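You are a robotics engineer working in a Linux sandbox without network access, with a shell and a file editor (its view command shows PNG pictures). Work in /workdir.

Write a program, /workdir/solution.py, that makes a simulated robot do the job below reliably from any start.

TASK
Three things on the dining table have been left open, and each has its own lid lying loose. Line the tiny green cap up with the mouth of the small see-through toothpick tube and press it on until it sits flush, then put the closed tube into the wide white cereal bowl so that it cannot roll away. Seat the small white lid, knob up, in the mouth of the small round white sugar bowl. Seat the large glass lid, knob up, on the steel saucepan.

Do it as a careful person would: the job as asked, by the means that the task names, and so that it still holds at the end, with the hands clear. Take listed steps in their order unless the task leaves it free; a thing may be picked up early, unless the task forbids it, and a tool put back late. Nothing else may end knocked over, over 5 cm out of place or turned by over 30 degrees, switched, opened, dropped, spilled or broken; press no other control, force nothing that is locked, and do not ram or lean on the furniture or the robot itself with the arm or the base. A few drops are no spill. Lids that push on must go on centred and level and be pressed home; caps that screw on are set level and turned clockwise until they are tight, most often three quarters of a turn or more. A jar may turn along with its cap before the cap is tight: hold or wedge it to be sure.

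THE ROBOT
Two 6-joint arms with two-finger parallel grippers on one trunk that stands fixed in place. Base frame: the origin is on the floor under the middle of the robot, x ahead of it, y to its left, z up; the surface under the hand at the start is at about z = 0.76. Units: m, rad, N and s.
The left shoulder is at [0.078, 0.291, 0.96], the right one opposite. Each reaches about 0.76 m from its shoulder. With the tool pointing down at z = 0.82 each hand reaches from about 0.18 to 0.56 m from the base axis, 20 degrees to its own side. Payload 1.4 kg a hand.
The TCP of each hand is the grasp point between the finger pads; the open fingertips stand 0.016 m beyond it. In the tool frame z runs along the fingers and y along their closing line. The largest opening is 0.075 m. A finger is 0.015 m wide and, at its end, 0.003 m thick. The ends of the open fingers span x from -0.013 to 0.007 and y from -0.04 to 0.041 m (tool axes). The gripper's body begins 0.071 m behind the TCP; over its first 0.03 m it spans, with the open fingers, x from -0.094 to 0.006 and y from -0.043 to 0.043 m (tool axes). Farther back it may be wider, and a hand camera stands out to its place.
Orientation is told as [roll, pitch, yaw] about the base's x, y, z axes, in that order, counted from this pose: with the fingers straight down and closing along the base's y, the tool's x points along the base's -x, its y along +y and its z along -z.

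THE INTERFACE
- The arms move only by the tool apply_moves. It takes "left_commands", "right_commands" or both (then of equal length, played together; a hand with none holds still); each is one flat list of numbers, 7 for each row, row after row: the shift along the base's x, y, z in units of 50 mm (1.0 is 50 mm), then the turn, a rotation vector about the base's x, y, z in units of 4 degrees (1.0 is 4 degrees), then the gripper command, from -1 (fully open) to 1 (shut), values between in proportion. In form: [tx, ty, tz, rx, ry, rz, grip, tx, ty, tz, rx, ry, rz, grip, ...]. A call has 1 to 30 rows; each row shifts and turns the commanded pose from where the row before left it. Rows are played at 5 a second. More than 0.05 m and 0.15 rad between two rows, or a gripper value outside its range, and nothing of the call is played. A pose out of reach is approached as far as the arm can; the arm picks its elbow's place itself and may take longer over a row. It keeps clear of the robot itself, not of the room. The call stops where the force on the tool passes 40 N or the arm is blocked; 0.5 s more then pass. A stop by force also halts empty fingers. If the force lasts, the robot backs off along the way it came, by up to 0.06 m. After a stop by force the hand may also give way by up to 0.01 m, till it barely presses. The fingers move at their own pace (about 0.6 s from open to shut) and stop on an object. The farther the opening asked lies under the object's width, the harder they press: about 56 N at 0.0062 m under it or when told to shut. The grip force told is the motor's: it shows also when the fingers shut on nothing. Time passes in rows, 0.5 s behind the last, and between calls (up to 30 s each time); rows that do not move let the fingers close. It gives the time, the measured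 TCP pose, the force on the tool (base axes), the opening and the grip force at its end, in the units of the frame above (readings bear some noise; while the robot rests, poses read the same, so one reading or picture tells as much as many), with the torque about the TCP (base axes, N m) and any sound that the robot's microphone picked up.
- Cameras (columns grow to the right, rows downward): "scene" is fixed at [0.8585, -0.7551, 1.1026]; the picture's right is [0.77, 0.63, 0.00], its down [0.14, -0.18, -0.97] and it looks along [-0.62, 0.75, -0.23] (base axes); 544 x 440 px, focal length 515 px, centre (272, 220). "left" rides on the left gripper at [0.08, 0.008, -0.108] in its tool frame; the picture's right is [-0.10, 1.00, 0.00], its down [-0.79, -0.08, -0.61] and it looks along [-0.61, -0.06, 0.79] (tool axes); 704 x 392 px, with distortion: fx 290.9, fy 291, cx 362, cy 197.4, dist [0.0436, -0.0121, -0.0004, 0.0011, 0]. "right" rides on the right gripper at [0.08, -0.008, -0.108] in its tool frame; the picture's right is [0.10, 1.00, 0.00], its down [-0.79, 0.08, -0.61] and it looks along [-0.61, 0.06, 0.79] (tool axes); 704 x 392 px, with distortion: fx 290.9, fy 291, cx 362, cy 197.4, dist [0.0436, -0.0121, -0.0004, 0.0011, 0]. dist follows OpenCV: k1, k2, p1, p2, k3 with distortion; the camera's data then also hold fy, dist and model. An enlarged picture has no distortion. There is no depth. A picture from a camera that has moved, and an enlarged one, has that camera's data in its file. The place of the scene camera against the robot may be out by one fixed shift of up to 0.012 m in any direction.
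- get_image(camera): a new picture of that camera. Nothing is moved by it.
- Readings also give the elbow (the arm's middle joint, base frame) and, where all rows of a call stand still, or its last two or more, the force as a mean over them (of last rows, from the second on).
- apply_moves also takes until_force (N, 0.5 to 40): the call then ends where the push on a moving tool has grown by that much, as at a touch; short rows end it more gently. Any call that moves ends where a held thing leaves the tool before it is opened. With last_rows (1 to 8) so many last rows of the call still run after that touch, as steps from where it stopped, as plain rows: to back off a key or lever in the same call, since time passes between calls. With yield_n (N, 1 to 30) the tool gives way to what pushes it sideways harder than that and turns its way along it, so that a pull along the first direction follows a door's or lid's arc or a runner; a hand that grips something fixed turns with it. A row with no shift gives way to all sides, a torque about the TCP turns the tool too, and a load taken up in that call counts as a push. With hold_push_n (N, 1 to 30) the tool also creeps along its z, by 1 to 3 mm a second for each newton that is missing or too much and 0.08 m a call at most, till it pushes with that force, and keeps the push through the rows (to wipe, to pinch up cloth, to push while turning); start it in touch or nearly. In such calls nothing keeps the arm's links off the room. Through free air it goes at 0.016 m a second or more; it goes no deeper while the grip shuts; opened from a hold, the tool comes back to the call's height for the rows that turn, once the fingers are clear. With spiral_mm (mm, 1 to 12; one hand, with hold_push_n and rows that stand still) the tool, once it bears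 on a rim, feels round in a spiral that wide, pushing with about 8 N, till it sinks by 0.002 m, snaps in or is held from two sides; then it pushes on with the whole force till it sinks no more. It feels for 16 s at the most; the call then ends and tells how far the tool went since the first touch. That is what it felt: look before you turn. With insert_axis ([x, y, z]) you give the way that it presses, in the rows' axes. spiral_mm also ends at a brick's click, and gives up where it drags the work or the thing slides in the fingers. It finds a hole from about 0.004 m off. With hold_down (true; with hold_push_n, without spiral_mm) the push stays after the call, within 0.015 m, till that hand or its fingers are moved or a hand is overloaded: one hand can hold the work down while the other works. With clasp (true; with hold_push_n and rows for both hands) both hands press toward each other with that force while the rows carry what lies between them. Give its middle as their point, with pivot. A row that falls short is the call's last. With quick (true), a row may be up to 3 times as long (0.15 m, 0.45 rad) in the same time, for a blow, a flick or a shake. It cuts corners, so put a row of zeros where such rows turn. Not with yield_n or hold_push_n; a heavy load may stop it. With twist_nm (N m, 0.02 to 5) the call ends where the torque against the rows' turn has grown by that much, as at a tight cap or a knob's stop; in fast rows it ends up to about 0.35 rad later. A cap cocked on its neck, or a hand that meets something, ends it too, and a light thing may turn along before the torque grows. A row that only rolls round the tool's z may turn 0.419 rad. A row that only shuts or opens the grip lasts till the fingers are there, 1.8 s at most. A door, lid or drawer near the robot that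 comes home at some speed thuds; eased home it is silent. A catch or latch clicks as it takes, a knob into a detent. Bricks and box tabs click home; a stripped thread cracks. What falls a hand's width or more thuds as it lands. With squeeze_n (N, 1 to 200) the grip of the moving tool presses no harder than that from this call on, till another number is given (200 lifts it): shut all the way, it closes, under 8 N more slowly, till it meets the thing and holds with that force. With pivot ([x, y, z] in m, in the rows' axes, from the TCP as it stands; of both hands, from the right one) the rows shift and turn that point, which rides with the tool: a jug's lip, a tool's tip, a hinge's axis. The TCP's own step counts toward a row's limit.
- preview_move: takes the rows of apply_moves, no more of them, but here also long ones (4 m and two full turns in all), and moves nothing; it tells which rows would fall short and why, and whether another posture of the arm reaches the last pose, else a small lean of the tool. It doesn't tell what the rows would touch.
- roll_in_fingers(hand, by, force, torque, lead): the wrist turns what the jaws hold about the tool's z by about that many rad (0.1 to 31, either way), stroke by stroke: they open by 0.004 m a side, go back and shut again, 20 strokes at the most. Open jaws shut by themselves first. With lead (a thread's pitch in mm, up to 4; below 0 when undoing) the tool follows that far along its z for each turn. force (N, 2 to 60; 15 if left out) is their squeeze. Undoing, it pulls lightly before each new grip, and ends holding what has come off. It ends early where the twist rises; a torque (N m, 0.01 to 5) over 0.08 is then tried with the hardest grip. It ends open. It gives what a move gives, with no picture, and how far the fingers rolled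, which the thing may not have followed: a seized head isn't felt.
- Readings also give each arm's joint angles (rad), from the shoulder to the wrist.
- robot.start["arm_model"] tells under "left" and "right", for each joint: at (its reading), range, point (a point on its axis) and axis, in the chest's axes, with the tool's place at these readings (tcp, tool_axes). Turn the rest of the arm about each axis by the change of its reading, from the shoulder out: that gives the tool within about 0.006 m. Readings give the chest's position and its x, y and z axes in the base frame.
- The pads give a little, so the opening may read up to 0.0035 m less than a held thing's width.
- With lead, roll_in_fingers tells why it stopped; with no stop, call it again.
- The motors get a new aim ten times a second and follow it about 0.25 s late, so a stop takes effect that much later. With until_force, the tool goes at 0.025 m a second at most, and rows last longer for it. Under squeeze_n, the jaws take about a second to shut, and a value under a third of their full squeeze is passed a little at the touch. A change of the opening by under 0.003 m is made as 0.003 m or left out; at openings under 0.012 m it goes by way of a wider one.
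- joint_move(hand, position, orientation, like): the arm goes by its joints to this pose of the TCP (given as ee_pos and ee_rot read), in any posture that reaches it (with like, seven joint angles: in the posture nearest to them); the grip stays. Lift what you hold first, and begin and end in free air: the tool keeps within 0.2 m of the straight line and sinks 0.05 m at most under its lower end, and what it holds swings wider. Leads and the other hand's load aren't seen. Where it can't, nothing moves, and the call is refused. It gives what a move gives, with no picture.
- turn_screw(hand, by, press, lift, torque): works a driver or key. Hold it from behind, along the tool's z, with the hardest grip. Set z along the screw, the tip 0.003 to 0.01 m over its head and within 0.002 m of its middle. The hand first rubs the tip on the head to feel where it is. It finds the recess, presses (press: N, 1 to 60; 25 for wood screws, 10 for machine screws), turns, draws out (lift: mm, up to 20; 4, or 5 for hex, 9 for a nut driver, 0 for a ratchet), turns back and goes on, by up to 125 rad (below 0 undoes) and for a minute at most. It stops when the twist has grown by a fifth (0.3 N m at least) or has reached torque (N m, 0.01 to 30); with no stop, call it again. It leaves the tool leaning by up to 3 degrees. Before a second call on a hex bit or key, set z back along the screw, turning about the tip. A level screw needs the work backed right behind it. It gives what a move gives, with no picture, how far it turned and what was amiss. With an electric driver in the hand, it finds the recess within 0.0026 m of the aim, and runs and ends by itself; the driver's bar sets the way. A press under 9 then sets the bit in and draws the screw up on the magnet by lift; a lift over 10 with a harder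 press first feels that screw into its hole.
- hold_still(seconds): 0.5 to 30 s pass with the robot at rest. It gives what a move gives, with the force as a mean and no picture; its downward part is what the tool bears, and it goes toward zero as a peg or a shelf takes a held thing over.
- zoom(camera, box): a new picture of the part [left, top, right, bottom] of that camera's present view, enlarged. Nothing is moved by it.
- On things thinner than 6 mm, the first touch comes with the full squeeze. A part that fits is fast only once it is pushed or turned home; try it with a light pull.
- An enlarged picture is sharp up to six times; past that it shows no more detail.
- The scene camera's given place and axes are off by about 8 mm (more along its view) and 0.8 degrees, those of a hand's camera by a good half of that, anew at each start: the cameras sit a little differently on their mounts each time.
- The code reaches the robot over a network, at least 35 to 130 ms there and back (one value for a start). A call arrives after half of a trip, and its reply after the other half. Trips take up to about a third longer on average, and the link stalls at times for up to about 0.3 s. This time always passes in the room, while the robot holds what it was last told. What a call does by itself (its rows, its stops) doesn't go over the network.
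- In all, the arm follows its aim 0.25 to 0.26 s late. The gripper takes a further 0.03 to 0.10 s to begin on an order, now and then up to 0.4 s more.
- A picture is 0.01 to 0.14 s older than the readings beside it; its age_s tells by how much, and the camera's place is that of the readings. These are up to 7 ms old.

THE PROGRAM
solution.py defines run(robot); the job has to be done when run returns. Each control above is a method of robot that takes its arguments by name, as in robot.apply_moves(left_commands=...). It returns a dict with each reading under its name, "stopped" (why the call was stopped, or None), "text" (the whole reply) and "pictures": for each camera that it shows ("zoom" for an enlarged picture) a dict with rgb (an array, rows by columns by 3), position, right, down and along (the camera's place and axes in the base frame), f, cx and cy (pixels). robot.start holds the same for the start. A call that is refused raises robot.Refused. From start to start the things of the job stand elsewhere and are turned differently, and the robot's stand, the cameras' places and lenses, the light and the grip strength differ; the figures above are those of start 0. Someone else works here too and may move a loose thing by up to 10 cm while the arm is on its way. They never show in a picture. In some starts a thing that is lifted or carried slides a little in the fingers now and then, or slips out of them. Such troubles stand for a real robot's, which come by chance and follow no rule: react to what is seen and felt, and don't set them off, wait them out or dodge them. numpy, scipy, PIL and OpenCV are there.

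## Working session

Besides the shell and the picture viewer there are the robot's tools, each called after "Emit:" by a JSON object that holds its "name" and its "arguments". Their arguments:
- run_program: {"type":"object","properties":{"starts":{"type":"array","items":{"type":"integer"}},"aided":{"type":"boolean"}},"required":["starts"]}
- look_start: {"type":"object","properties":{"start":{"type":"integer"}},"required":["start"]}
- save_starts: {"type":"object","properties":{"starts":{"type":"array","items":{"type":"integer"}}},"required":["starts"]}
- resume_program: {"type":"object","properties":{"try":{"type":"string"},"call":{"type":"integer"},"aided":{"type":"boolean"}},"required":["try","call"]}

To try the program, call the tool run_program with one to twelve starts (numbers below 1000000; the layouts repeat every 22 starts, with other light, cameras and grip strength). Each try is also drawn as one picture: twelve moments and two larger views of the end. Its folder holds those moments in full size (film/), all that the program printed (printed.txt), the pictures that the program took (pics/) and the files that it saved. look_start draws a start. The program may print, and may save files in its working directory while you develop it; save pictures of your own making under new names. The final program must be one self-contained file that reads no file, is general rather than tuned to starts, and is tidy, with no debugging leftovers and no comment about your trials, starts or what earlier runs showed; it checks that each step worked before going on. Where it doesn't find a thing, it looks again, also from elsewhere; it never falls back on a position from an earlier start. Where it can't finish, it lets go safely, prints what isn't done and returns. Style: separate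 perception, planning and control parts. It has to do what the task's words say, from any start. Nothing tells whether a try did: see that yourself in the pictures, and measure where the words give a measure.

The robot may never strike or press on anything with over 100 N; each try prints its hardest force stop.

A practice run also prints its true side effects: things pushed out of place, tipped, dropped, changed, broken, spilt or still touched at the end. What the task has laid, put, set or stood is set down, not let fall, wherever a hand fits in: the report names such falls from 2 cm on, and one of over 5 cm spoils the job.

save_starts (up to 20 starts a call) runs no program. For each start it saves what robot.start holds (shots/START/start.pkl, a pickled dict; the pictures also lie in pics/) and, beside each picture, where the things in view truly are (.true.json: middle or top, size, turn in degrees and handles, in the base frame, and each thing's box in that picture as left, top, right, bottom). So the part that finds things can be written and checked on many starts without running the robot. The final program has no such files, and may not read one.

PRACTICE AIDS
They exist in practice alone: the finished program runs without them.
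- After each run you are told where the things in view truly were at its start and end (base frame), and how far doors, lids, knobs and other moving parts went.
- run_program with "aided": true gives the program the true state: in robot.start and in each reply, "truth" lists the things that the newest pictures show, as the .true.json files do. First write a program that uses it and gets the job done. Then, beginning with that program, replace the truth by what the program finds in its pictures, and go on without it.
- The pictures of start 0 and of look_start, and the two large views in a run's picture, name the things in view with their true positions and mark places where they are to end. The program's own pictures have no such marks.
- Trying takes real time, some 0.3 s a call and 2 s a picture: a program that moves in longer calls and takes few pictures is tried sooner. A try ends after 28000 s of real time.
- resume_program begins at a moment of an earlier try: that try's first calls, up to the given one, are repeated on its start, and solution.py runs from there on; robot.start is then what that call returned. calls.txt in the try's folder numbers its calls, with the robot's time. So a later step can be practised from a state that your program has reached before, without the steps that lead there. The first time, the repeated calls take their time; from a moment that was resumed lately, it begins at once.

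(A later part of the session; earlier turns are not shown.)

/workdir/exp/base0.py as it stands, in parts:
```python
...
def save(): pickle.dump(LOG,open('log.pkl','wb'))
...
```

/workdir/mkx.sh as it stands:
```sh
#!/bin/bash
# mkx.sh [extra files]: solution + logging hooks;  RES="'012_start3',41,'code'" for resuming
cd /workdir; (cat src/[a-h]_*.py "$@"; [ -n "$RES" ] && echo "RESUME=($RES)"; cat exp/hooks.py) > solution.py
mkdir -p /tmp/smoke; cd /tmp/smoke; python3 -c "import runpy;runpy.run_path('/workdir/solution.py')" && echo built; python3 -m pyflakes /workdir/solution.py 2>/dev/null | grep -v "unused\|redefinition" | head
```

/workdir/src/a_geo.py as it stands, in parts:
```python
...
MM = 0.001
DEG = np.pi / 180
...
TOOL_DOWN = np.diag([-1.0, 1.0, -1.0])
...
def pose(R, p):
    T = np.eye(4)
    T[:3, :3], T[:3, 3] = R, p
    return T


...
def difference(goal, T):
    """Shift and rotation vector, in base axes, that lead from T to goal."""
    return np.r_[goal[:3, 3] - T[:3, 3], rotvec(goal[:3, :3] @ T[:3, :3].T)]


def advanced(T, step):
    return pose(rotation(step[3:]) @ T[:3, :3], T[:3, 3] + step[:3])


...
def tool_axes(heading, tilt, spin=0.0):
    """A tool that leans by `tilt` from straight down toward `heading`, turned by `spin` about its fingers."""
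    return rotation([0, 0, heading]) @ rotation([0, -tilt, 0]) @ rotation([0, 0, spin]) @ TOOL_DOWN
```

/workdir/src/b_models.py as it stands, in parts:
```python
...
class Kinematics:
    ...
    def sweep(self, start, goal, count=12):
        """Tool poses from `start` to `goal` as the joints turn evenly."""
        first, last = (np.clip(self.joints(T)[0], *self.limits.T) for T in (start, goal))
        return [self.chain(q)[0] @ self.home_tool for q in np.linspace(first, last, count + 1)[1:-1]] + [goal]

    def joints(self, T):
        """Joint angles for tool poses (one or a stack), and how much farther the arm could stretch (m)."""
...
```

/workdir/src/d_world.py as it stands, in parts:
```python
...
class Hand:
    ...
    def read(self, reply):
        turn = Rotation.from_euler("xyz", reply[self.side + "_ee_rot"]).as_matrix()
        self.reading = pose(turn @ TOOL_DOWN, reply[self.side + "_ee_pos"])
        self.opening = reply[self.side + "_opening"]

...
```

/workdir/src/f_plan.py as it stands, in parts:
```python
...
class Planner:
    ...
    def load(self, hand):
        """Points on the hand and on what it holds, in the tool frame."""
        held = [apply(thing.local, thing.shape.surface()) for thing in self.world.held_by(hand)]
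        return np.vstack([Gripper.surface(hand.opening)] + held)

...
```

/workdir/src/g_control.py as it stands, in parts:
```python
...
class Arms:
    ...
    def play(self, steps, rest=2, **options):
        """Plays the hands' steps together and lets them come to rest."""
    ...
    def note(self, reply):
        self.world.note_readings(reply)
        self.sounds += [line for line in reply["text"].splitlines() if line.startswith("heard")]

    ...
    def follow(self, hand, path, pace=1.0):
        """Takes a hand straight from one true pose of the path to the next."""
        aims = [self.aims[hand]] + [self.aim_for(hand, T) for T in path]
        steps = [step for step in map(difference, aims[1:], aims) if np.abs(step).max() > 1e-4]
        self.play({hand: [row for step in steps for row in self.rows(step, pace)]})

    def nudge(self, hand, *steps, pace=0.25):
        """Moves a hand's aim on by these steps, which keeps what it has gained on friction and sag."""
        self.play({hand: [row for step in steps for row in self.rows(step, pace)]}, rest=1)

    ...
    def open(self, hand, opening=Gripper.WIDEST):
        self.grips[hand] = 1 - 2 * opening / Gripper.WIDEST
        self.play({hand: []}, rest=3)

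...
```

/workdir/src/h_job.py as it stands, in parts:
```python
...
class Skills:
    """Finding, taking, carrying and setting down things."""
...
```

```bash
cd /workdir; grep -m3 "out of reach" runs/012*/log.txt | cut -c1-600; ./lg 012_ "TROUBLE|>> (pick|seat|close_in|put)" 150 | sed -n 9,60p; grep -n "glass lid OK" runs/012*/log.txt | cut -c1-150 | sed -n 3,22p
```

```text
[  9  26.7]    mv l15 [ 346  174 1035] F[-2  3 -3] o74.9   ['left hand out of reach, approached as far as the arm can: row 13 (row 13: joint 4 at its end (1 is at the shoulder); short by 0.02 m and 0.105 rad)']
[ 11  31.3]    mv r15 [ 342 -165 1040] F[-3 -2 -3] o74.9   ['right hand out of reach, approached as far as the arm can: row 13 (row 13: joint 4 at its end (1 is at the shoulder); short by 0.01 m and 0.052 rad)']
[155 252.6]    mv l16 [ 353  324 1031] F[ 7 -1  3] o44.6   ['left hand out of reach, approached as far as the arm can: row 13 (row 13: joint 4 at its end (1 is at the shoulder); short by 0.009 m and 0.035 rad)']
[154 247.1] >> seat_lid sugar lid sugar bowl
[158 257.6] >> pick sugar lid [left,right] 
[161 262.0] >> close_in right sugar lid T[12  0 37]z[-0.42  0.   -0.91] T[ 522 -309  861]z[ 0.52 -0.07 -0.85]
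[191 299.9] !! TROUBLE in seat_lid the sugar bowl isn't where it was
[191 299.9] >> seat_lid sugar lid sugar bowl
[207 342.7] >> pick sugar lid [left,right] 
[210 347.5] >> close_in right sugar lid T[17  0 34]z[-0.57  0.   -0.82] T[ 558 -312  859]z[ 0.65 -0.09 -0.75]
[250 396.1] !! TROUBLE in seat_lid the sugar lid isn't where it was
[250 396.1] >> seat_lid sugar lid sugar bowl
[265 436.2] >> pick sugar lid [left,right] 
[301 525.6] !! TROUBLE in pick can't find the sugar lid
[301 525.6] >> seat_lid sugar lid sugar bowl
[332 605.8] >> pick sugar lid [left,right] 
[368 693.0] !! TROUBLE in pick can't find the sugar lid
[368 693.0] >> seat_lid sugar lid sugar bowl
[401 778.4] !! TROUBLE in seat_lid can't find the sugar lid
[401 778.4] >> seat_lid glass lid saucepan
[401 778.4] >> pick glass lid [left,right] 
[411 801.4] >> close_in left glass lid T[29  0 45]z[-0.57  0.   -0.82] T[324 321 813]z[ 0.22  0.53 -0.82]
[420 810.9] !! TROUBLE in close_in the glass lid isn't where it was
[420 810.9] >> seat_lid glass lid saucepan
[422 816.5] >> pick glass lid [left,right] 
[426 825.8] >> close_in left glass lid T[21  0 50]z[-0.42  0.   -0.91] T[270 348 814]z[ 0.21 -0.37 -0.91]
[436 836.4] !! TROUBLE in close_in the glass lid isn't where it was
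[436 836.4] >> seat_lid glass lid saucepan
[468 920.4] !! TROUBLE in seat_lid can't find the glass lid
[468 920.4] >> seat_lid glass lid saucepan
[501 1009.8] !! TROUBLE in seat_lid can't find the glass lid
[501 1009.8] >> seat_lid glass lid saucepan
[533 1100.1] !! TROUBLE in seat_lid can't find the glass lid
[533 1100.1] >> seat_lid glass lid saucepan
[566 1195.5] !! TROUBLE in seat_lid can't find the glass lid
56:[ 12  31.3] #49 _accept r glass lid OK f291 q[0.59] c1.00  at [320 310 789] err [  2.6 -19.6   0.1]
290:[156 252.6] #158 track l glass lid OK f291 q[0.8  0.79] c0.39 in [17.4  0.4  1.8] 0.2 at [324 322 789] err [ 7.4 -7.8  0. ]
362:[200 323.8] #194 track r glass lid OK f291 q[0.73 0.52] c0.26 in [-0.2 -1.2 -1.3] 0.0 at [323 322 789] err [ 5.9 -8.5  0. ]
463:[261 425.8] #245 track r glass lid OK f291 q[0.82] c0.25 in [-1.  -0.8  0.5] 0.1 at [324 320 789] err [ 7.  -9.5 -0. ]
468:[263 430.7] #249 track l glass lid OK f291 q[0.84 0.84] c0.40 in [4.3 0.1 1.5] 0.2 at [325 324 789] err [ 7.9 -5.9 -0.1]
504:[278 467.9] #274 track r glass lid OK f291 q[0.75 0.47] c0.25 in [-2.  -2.1 -2.2] 0.0 at [323 322 789] err [ 5.7 -8.3 -0.1]
528:[286 487.4] #294 track r glass lid OK f291 q[0.73] c1.00 in [ 0.5 -0.4  0.9] 0.1 at [323 322 789] err [ 5.8 -7.9 -0.2]
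551:[295 510.3] #312 track r glass lid OK f291 q[0.83] c0.26 in [-0.8 -1.3  0.6] 0.2 at [324 322 789] err [ 6.7 -8.4 -0.2]
557:[297 515.4] #317 track l glass lid OK f291 q[0.83] c0.42 in [2.8 0.5 0.9] 0.1 at [324 324 789] err [ 6.8 -6.5 -0.4]
594:[310 549.6] #342 track r glass lid OK f291 q[0.74] c0.28 in [-0.5 -1.1  0. ] 0.1 at [324 323 788] err [ 6.7 -6.7 -0.5]
619:[319 572.4] #362 track r glass lid OK f291 q[0.74] c1.00 in [ 0.1 -1.   1.5] 0.2 at [324 323 788] err [ 6.7 -6.8 -0.5]
642:[328 595.4] #380 track r glass lid OK f291 q[0.8] c0.27 in [-0.1 -0.3  0.6] 0.0 at [324 323 788] err [ 6.8 -6.9 -0.6]
648:[330 600.7] #385 track l glass lid OK f291 q[0.84] c0.41 in [1.3 0.7 0.5] 0.0 at [324 323 788] err [ 6.9 -6.7 -0.7]
683:[345 636.0] #409 track r glass lid OK f291 q[0.74] c0.24 in [-0.4 -0.9 -0.3] 0.1 at [324 323 788] err [ 7.  -6.7 -0.7]
707:[353 654.8] #429 track r glass lid OK f291 q[0.74] c1.00 in [ 0.5 -1.2  1. ] 0.2 at [324 323 788] err [ 7.  -6.8 -0.7]
730:[362 677.6] #447 track r glass lid OK f291 q[0.8] c0.28 in [-0.  -0.3  0.5] 0.0 at [324 323 788] err [ 7.4 -7.1 -0.7]
736:[364 682.7] #452 track l glass lid OK f291 q[0.83] c0.41 in [1.6 1.1 0.4] 0.0 at [324 323 788] err [ 7.3 -6.8 -0.8]
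773:[377 717.0] #477 track r glass lid OK f291 q[0.75] c0.27 in [-0.3 -0.9 -0.2] 0.1 at [324 323 788] err [ 7.4 -6.9 -0.9]
798:[386 739.9] #497 track r glass lid OK f291 q[0.75] c1.00 in [ 0.1 -0.   0.4] 0.0 at [324 323 788] err [ 7.5 -7.  -0.9]
821:[395 763.0] #515 track r glass lid OK f291 q[0.8] c0.27 in [-0.1 -1.   0.2] 0.1 at [325 323 788] err [ 7.6 -7.1 -0.9]
```

```bash
cd /workdir; python3 show.py 012_ 101 104 108n 110n 132 154 s=0.66 && echo ok
```

```text
ok
```

View /workdir/v/a.png

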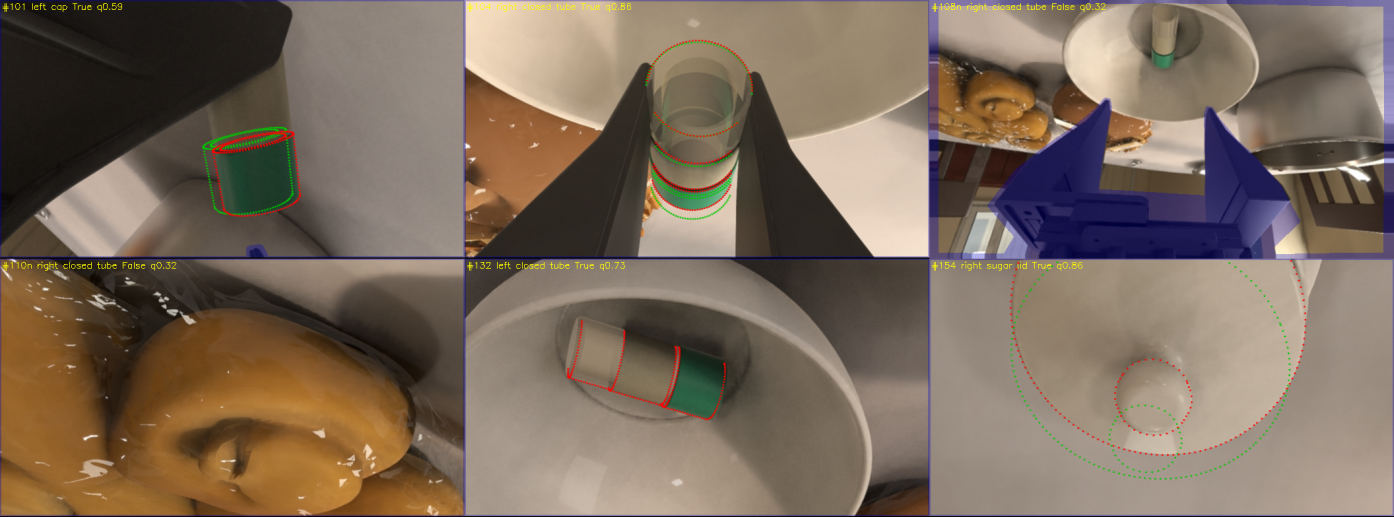

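```bash
cd /workdir; ./lg 012_ . 230 | awk '/^\[(40[89]|41[0-9]|42[0-2]) /' | grep -v "track [lr] \(cereal\|sugar\)" | sed -e 's/  */ /g'; ./lg 012_ "mv [lr]" 330 | awk '/^\[(15[579]|19[0-9]|20[0-9]) /' | sed -e 's/  */ /g' | cut -c1-60,100-300 | head -20
```

```text
[408 793.4] #541 track l glass lid OK f459 q[0.86] c0.46 in [-0. -0.1 0.1] 0.0 at [325 323 788] err [ 8. -7. -1.]
[409 801.4] mv l29 [366 294 868] F[0 1 2] o74.9 
[410 801.4] #542 track l saucepan OK f291 q[0.64 0.64] c0.44 in [ 1.5 -3. 0. ] 0.3 at [586 218 806] err [ 6.4 -11.7 -2.9]
[410 801.4] #543 track l glass lid OK f291 q[0.71 0.71] c0.44 in [-1.1 1.8 0.6] 0.3 at [325 323 788] err [ 8.1 -7.1 -0.9]
[410 801.4] #544 propose l sugar lid MISS f291 q[0.51 0.47] c0.57 
[411 801.4] #545 track l glass lid OK f464 q[0.7] c0.44 in [-0. -0.1 0.3] 0.0 at [325 323 788] err [ 8.1 -7.1 -0.9]
[411 801.4] >> close_in left glass lid T[29 0 45]z[-0.57 0. -0.82] T[324 321 813]z[ 0.22 0.53 -0.82]
[412 804.1] mv l3 [366 295 867] F[0 0 1] o61.7 
[413 805.7] mv l5 [367 303 825] F[-2 0 2] o61.7 
[414 805.7] #546 track l glass lid OK f455 q[0.71 0.45] c0.59 in [ 0.1 -0.2 0.6] 0.0 at [325 323 788] err [ 8.1 -7.1 -0.9]
[415 807.2] mv l3 [373 313 810] F[ 0 -1 2] o61.7 
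[416 807.2] #547 track l glass lid OK f450 q[0.74 0.74] c0.53 in [ 0.5 -0.1 0.6] 0.0 at [325 323 788] err [ 8.2 -7. -0.9]
[417 809.9] mv l9 [321 331 811] F[ 2 -2 -2] o61.7 
[418 810.9] mv l2 [316 331 813] F[ 0 -1 -1] o61.7 
[419 810.9] #548 track l glass lid MISS f407 q[0.17 0.16] c0.63 
[420 810.9] #549 track l glass lid MISS f407 q[0.17 0.17] c0.49 
[420 810.9] !! TROUBLE in close_in the glass lid isn't where it was
[420 810.9] >> seat_lid glass lid saucepan
[420 810.9] >> locate glass lid saucepan
[420 810.9] >> look_at [0.325 0.323 0.788] 0.2600 glass lid saucepan
[420 810.9] == viewpoint left [0.325 0.323 0.788] -> T[304 257 921]z[ 0.21 0.45 -0.87] 
[421 816.5] mv l17 [352 263 904] F[-1 2 -2] o61.7 
[422 816.5] #550 track l saucepan OK f291 q[0.64 0.64] c0.53 in [-1.1 -1.2 -0.7] 0.2 at [586 219 806] err [ 6.1 -11. -2.9]
[422 816.5] #551 track l glass lid MISS f291 q[0.23 0.17] c0.36 
[422 816.5] #552 propose l glass lid OK f291 q[0.69] c0.41 at [268 348 789]
[422 816.5] #553 propose l sugar lid MISS f291 q[0.47 0.45] c0.69 
[422 816.5] #554 _accept l glass lid OK f291 q[0.69] c0.41 at [270 348 789] err [ 8.3 -2.5 0.1]
[422 816.5] >> pick glass lid [left,right] 
[155 252.6] mv l16 [ 353 324 1031] F[ 7 -1 3] o44.6 ['left hthe arm can: row 13 (row 13: joint 4 at its end (1 is at the shoulder); short by 0.009 m and 0.035 rad)']
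[157 257.6] mv r16 [ 334 -324 1023] F[ 1 -1 -1] o74.6 ['righas the arm can: row 14 (row 14: joint 4 at its end (1 is at the shoulder); short by 0.027 m and 0.105 rad)']
[159 262.0] mv r16 [ 532 -298 923] F[ 0 -1 3] o74.6 
[192 304.9] mv r16 [ 549 -303 926] F[-5 0 -1] o74.6 
[194 310.0] mv r16 [ 558 -254 1007] F[7 0 2] o74.6 
[196 315.1] mv l16 [410 66 984] F[-4 3 -2] o44.6 
[198 320.0] mv l16 [ 392 330 1008] F[4 0 2] o44.6 
[199 323.8] mv r16 [393 -50 986] F[-1 -2 -2] o74.6 
[201 329.2] mv r16 [ 377 -323 1010] F[4 0 2] o74.6 
[202 333.0] mv l16 [ 453 202 1024] F[-5 2 -3] o44.6 
[204 337.9] mv r16 [ 434 -191 1031] F[-5 -2 -3] o74.6 
[206 342.7] mv l16 [ 382 172 1026] F[-5 3 -4] o44.6 
[208 347.5] mv r16 [ 562 -300 922] F[-6 0 -1] o74.6 
```

```bash
cd /workdir
cat > exp/e9.py <<'E'
def run(robot):
    import pickle
    s=Skills(robot); A=s.arms; rng=np.random.default_rng(1); D=[]; note=A.note; last={}
    def n2(r): note(r); last.update(r)
    A.note=n2
    def rec(h,tag): D.append((tag,h.side,A.aims[h].copy(),h.reading.copy(),last[h.side+'_joint angles'],last[h.side+'_ft_force'],h.kinematics.joints(A.aims[h])[0],h.kinematics.joints(h.reading)[0]))
    for side,p,t in(('left',[0.43,0.17,0.93],30),('right',[0.66,-0.25,0.93],50)):
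        h=s.world.hands[side]; A.follow(h,h.kinematics.sweep(h.pose,pose(tool_axes(-h.sign*10*DEG,t*DEG),p))); rec(h,'go'); home=A.aims[h]
        for i in range(26):
            sc=rng.choice([2,4,8]); T=advanced(home,np.r_[rng.normal(size=3)*sc*MM,rng.normal(size=3)*sc*0.3*DEG])
            A.nudge(h,difference(T,A.aims[h])); rec(h,'n')
            if i%6==5: A.play({h:[]},rest=3); rec(h,'rest')
    h=s.world.hands['right']; T=pose(tool_axes(0,20*DEG),[0.42,-0.3,0.97]); e=Rotation.from_matrix(T[:3,:3]@TOOL_DOWN.T).as_euler('xyz')
    r=robot.joint_move(hand='right',position=list(T[:3,3]),orientation=list(e)); A.note(r); A.aims[h]=T; rec(h,'jm'); print([l for l in r['text'].split('\n') if not l.startswith(('left','right_','chest'))])
    for d in (1,-1,1,-1):
        A.nudge(h,d*np.r_[0.02,0.02,0.02,0.1,0.1,0.1],pace=0.5); rec(h,'n')
    pickle.dump(D,open('fr.pkl','wb'))
E
./mkx.sh exp/e9.py
```

```text
built
```

Emit:
{"name": "run_program", "arguments": {"starts": [17,3], "aided": true}}

```text
start 17: the program ran to its end; ended at 90 s after 67 calls; force stops 0; side effects: none; picture: runs/013_start17/film.png
truly, at the start (base frame, m): sugar bowl lid middle [0.419, -0.182, 0.778], turned -77.0 degrees; sugar bowl middle [0.528, -0.304, 0.792], turned 19.0 degrees; toothpick tube middle [0.475, -0.001, 0.77], turned 90.0 degrees; cereal bowl middle [0.58, -0.01, 0.794], turned 90.0 degrees; saucepan lid middle [0.317, 0.33, 0.789], turned 124.0 degrees; saucepan middle [0.58, 0.313, 0.809], turned 90.0 degrees; lid middle [0.45, 0.09, 0.769], turned 90.0 degrees; lid middle [0.55, -0.755, 0.997], turned 90.0 degrees; orange flask middle [0.55, -0.755, 0.884], turned 90.0 degrees
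truly, at the end (base frame, m): sugar bowl lid middle [0.419, -0.182, 0.778], turned -77.0 degrees; sugar bowl middle [0.528, -0.304, 0.792], turned 19.0 degrees; toothpick tube middle [0.475, -0.001, 0.77], turned 90.0 degrees; cereal bowl middle [0.58, -0.01, 0.794], turned 90.0 degrees; saucepan lid middle [0.317, 0.33, 0.789], turned 124.0 degrees; saucepan middle [0.58, 0.313, 0.809], turned 90.0 degrees; lid middle [0.45, 0.09, 0.769], turned 90.0 degrees
['clock: 84.7']

start 3: the program ran to its end; ended at 88 s after 67 calls; force stops 0; side effects: none; picture: runs/013_start3/film.png
truly, at the start (base frame, m): sugar bowl lid middle [0.513, -0.09, 0.778], turned -104.0 degrees; sugar bowl middle [0.702, -0.194, 0.792], turned 102.0 degrees; toothpick tube middle [0.575, -0.001, 0.77], turned 90.0 degrees; cereal bowl middle [0.68, -0.01, 0.794], turned 90.0 degrees; saucepan lid middle [0.422, 0.258, 0.789], turned 86.0 degrees; saucepan middle [0.68, 0.313, 0.809], turned 90.0 degrees; lid middle [0.55, 0.09, 0.769], turned 90.0 degrees
truly, at the end (base frame, m): sugar bowl lid middle [0.513, -0.09, 0.778], turned -104.0 degrees; sugar bowl middle [0.702, -0.194, 0.792], turned 102.0 degrees; toothpick tube middle [0.575, -0.001, 0.77], turned 90.0 degrees; cereal bowl middle [0.68, -0.01, 0.794], turned 90.0 degrees; saucepan lid middle [0.422, 0.258, 0.789], turned 86.0 degrees; saucepan middle [0.68, 0.313, 0.809], turned 90.0 degrees; lid middle [0.55, 0.09, 0.769], turned 90.0 degrees
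['clock: 83.0']
```

```bash
cd /workdir; cat > t19.py <<'E'
exec(open('/workdir/lib.py').read())
import PIL.Image as I, PIL.ImageDraw as ID
im=I.new('RGB',(1380,920),'white'); d=ID.Draw(im)
row=0
for st in (17,3):
  D=pickle.load(open(f'runs/013_start{st}/fr.pkl','rb'))
  for side in('left','right'):
    X=[x for x in D if x[1]==side]; qa=np.array([x[6] for x in X]); qr=np.array([x[7] for x in X]); qj=np.array([x[4] for x in X])
    res=(qa-qr)*1000; dq=np.diff(qr,axis=0,prepend=qr[:1])*1000
    print(st,side,'ik-vs-read',np.round(np.abs(qr-qj).max(0)*1000,1))
    for j in range(6):
        ox,oy=115+230*j,115+230*row; d.line([ox-110,oy,ox+110,oy],fill='gray'); d.line([ox,oy-110,ox,oy+110],fill='gray'); d.text((ox-110,oy-110),f'{st} {side} j{j+1}',fill='black')
        for k in(-20,-10,10,20): d.line([ox-3,oy-k*4,ox+3,oy-k*4],fill='gray')
        for x,a,b in list(zip(X,dq[:,j],res[:,j]))[1:]:
            if x[0]=='jm': continue
            u,v=ox+np.clip(a*2,-110,110),oy-b*4; d.ellipse([u-2,v-2,u+2,v+2],fill='red' if x[0]=='rest' else 'blue')
    row+=1
    if side=='right': print(np.round(res[-5:],1))
im.save('v/a.png')
E
python3 t19.py
```

```text
Traceback (most recent call last):
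  File "/workdir/t19.py", line 10, in <module>
    print(st,side,'ik-vs-read',np.round(np.abs(qr-qj).max(0)*1000,1))
                                               ~~^~~
ValueError: operands could not be broadcast together with shapes (31,6) (31,7) 
```

```bash
cd /workdir; sed -i 's/qj=np.array(\[x\[4\] for x in X\])/qj=np.array([x[4] for x in X])[:,[0,1,3,4,5,6]]/' t19.py; python3 t19.py
```

```text
17 left ik-vs-read [1.6 2.2 2.4 2.  2.4 2.5]
17 right ik-vs-read [1.7 1.7 2.9 3.8 2.8 2.1]
[[ -3.5   0.9   7.   -0.9   3.9   5.1]
 [ -0.4   8.1  -7.    7.2  -5.8  -4.5]
 [ -0.3 -14.4   9.5  -4.2   6.6   4.4]
 [ -2.3  10.7 -15.2  13.9  -9.8 -12.2]
 [ -4.6  -7.9   0.9  -2.    7.5  -4.4]]
3 left ik-vs-read [1.9 2.  4.1 3.  2.8 1.7]
3 right ik-vs-read [3.  2.3 4.6 4.6 2.4 2. ]
[[ -5.6  -1.9   4.1   0.7   1.5   1.3]
 [  0.7   7.3  -7.4   4.5  -7.7  -3.4]
 [ -3.2  -7.1   7.2  -5.3   7.6   7.3]
 [ -1.    7.1  -4.2   2.6  -6.4  -6.1]
 [ -1.4 -10.3   4.6  -1.5   5.6   7.2]]
```

View /workdir/v/a.png

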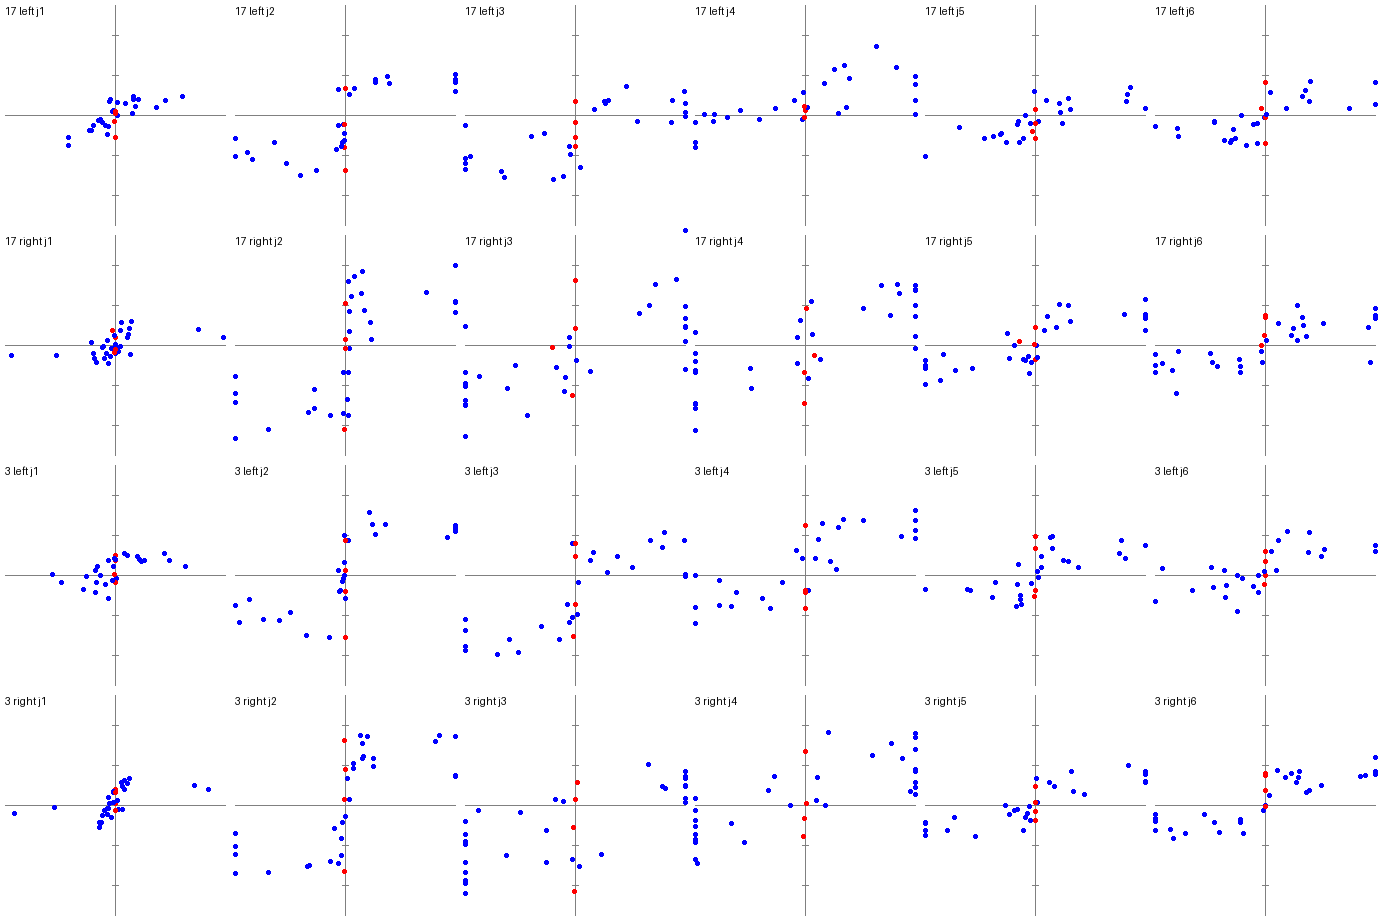

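```bash
cd /workdir; cat ba.py; python3 - <<'E'
import pickle
R=pickle.load(open('/workdir/runs/012_start17/rec.pkl','rb'))['rec']
for n in('glass lid',):
    print([(i,r['kind'][0],r['side'][0],r['pic'][1][0] if r['pic'] else 's',int(r['ok']),round(r['fit'][1],2) if r['fit'] else 0) for i,r in enumerate(R) if r['thing']==n and r['kind']!='_accept' and (i<60 or 530<i<580)])
E
python3 show.py 012_ 2 18 48 294 541 543 545 547 552 s=0.66
```

```text
# profile refinement over recorded views
exec(open('/workdir/replay.py').read().split("if sys.argv[0]")[0])
def place_of(sh,P):
    rz=np.c_[np.hypot(P[:,0],P[:,1]),P[:,2]]
    t=np.clip(((rz[:,None]-sh.rz[:-1])*sh.step).sum(2)/((sh.step**2).sum(1)+1e-15),0,1)
    d=np.linalg.norm(sh.rz[:-1]+t[...,None]*sh.step-rz[:,None],axis=2); i=d.argmin(1); return i,t[np.arange(len(P)),i]
def bundle(make,th0,sig,views,spreads=(4,3,2.5,2,1.5,1.5,1.3,1.3)):
    """views: list of [view,T,prior,cov]"""
    th=np.array(th0,float); n=len(th)
    for sp in spreads:
        sh=Shape(make(th)); D=np.stack([(np.array([c[:2] for c in make(th+e*1e-3)],float)*MM-sh.rz)/1e-3 for e in np.eye(n)],-1)
        H=np.diag(1/np.array(sig,float)**2); g=H@(np.array(th0)-th); back=[]; qs=[]
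        for it in views:
            v,T,prior,cov=it
            P,t=v.contour(sh,T); k=~v.hidden(P); P,t=P[k],t[k]; nr=v.normals(P,t); px=v.project(P); off,cl=v.edge_offsets(px,nr,sp)
            gain=np.stack([((v.project(P+1e-5*e)-px)*nr).sum(1) for e in T[:3,:3].T],1)/1e-5; Q=apply(inverse(T),P)
            J=np.hstack([gain,np.cross(Q,gain)]); i,f=place_of(sh,Q); d=D[i]*(1-f)[:,None,None]+D[i+1]*f[:,None,None]
            B=(gain[:,:2]*unit(Q[:,:2])).sum(1)[:,None]*d[:,0]+gain[:,2:]*d[:,1]
            w=cl/(1+(off/(0.8*sp))**2)**2*min(1,40/len(P))/(0.5*sp)**2; S=np.linalg.inv(cov)
            A=np.linalg.inv((J.T*w)@J+S); C=(J.T*w)@B; b=(J.T*w)@off+S@pose_twist(inverse(T)@prior)
            H+=(B.T*w)@B-C.T@A@C; g+=(B.T*w)@off-C.T@A@b; back.append((A,b,C)); qs.append(np.mean(cl*np.exp(-0.5*(off/1.4)**2)))
        dt=np.linalg.solve(H,g); th+=dt
        for it,(A,b,C) in zip(views,back): it[1]=it[1]@twist_pose(A@(b-C@dt))
    print(np.round(th,2),'+-',np.round(np.sqrt(np.diag(np.linalg.inv(H))),2)); print(np.round(qs,2))
    return th,Shape(make(th))
def gather(name,runs,minf=500,loose=4,cond=None):
    out=[]
    for d in runs:
        d=rundir(d); rec,W,E=loadrun(d)
        for i,r in enumerate(rec):
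            if r['thing']!=name or not r['fit'] or not r['ok']: continue
            p=loadpic(d,r['pic'],r['side'])
            if p['f']<minf or (cond and not cond(d,i,r)): continue
            v=View(p); h=W.hands[r['side']]; th=W.things[name]; restore(W,E,r,'after'); E._aim(h,v,th)
            T=v.pose@r['fit'][0]; out.append([v,T,T,W.uncertainty(h,th)*loose**2]); v.tag=f'{os.path.basename(d)}#{i}'
    return out
def sheet(views,sh,cols=4,size=340,out='/workdir/v/a.png',count=70):
    ims=[]
    for v,T,_,_ in views:
        P,_=v.contour(sh,T,count); P=P[~v.hidden(P)]; px=v.project(P); lo,hi=px.min(0),px.max(0); r=max(hi-lo)/2+12; c=(lo+hi)/2; sc=size/(2*r)
        im=cv2.warpAffine(bgr(v),np.array([[sc,0,-(c[0]-r)*sc],[0,sc,-(c[1]-r)*sc]]),(size,size),flags=cv2.INTER_CUBIC).astype(float)
        a,b=np.percentile(im,[1,98]); im=((im-a)/(b-a)*255).clip(0,255).astype(np.uint8)
        dots(im,(px-(c-r))*sc,1,(0,0,255)); cv2.putText(im,v.tag,(3,14),0,0.45,(0,255,255),1); ims.append(im)
    mont(ims,cols,out)
[(2, 'p', 'l', 's', 1, np.float64(0.52)), (13, 'p', 'r', 's', 0, np.float64(0.5)), (18, 'p', 'l', 'l', 0, np.float64(0.66)), (39, 'p', 'r', 'r', 0, np.float64(0.51)), (43, 'p', 'l', 'l', 0, np.float64(0.74)), (48, 'p', 'r', 'r', 1, np.float64(0.59)), (533, 't', 'l', 'l', 1, np.float64(0.75)), (535, 't', 'l', 'z', 1, np.float64(0.75)), (538, 't', 'l', 'l', 1, np.float64(0.86)), (541, 't', 'l', 'z', 1, np.float64(0.86)), (543, 't', 'l', 'l', 1, np.float64(0.71)), (545, 't', 'l', 'z', 1, np.float64(0.7)), (546, 't', 'l', 'z', 1, np.float64(0.71)), (547, 't', 'l', 'z', 1, np.float64(0.74)), (548, 't', 'l', 'z', 0, np.float64(0.17)), (549, 't', 'l', 'z', 0, np.float64(0.17)), (551, 't', 'l', 'l', 0, np.float64(0.23)), (552, 'p', 'l', 'l', 1, np.float64(0.69)), (557, 't',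 'l', 'l', 1, np.float64(0.8)), (560, 't', 'l', 'z', 1, np.float64(0.82)), (561, 't', 'l', 'z', 1, np.float64(0.73)), (562, 't', 'l', 'z', 1, np.float64(0.68)), (563, 't', 'l', 'z', 0, np.float64(0.16)), (564, 't', 'l', 'z', 0, np.float64(0.18)), (567, 't', 'l', 'l', 0, np.float64(0.2)), (570, 'p', 'l', 'l', 0, np.float64(0.38)), (576, 'p', 'l', 'l', 0, np.float64(0.44))]
```

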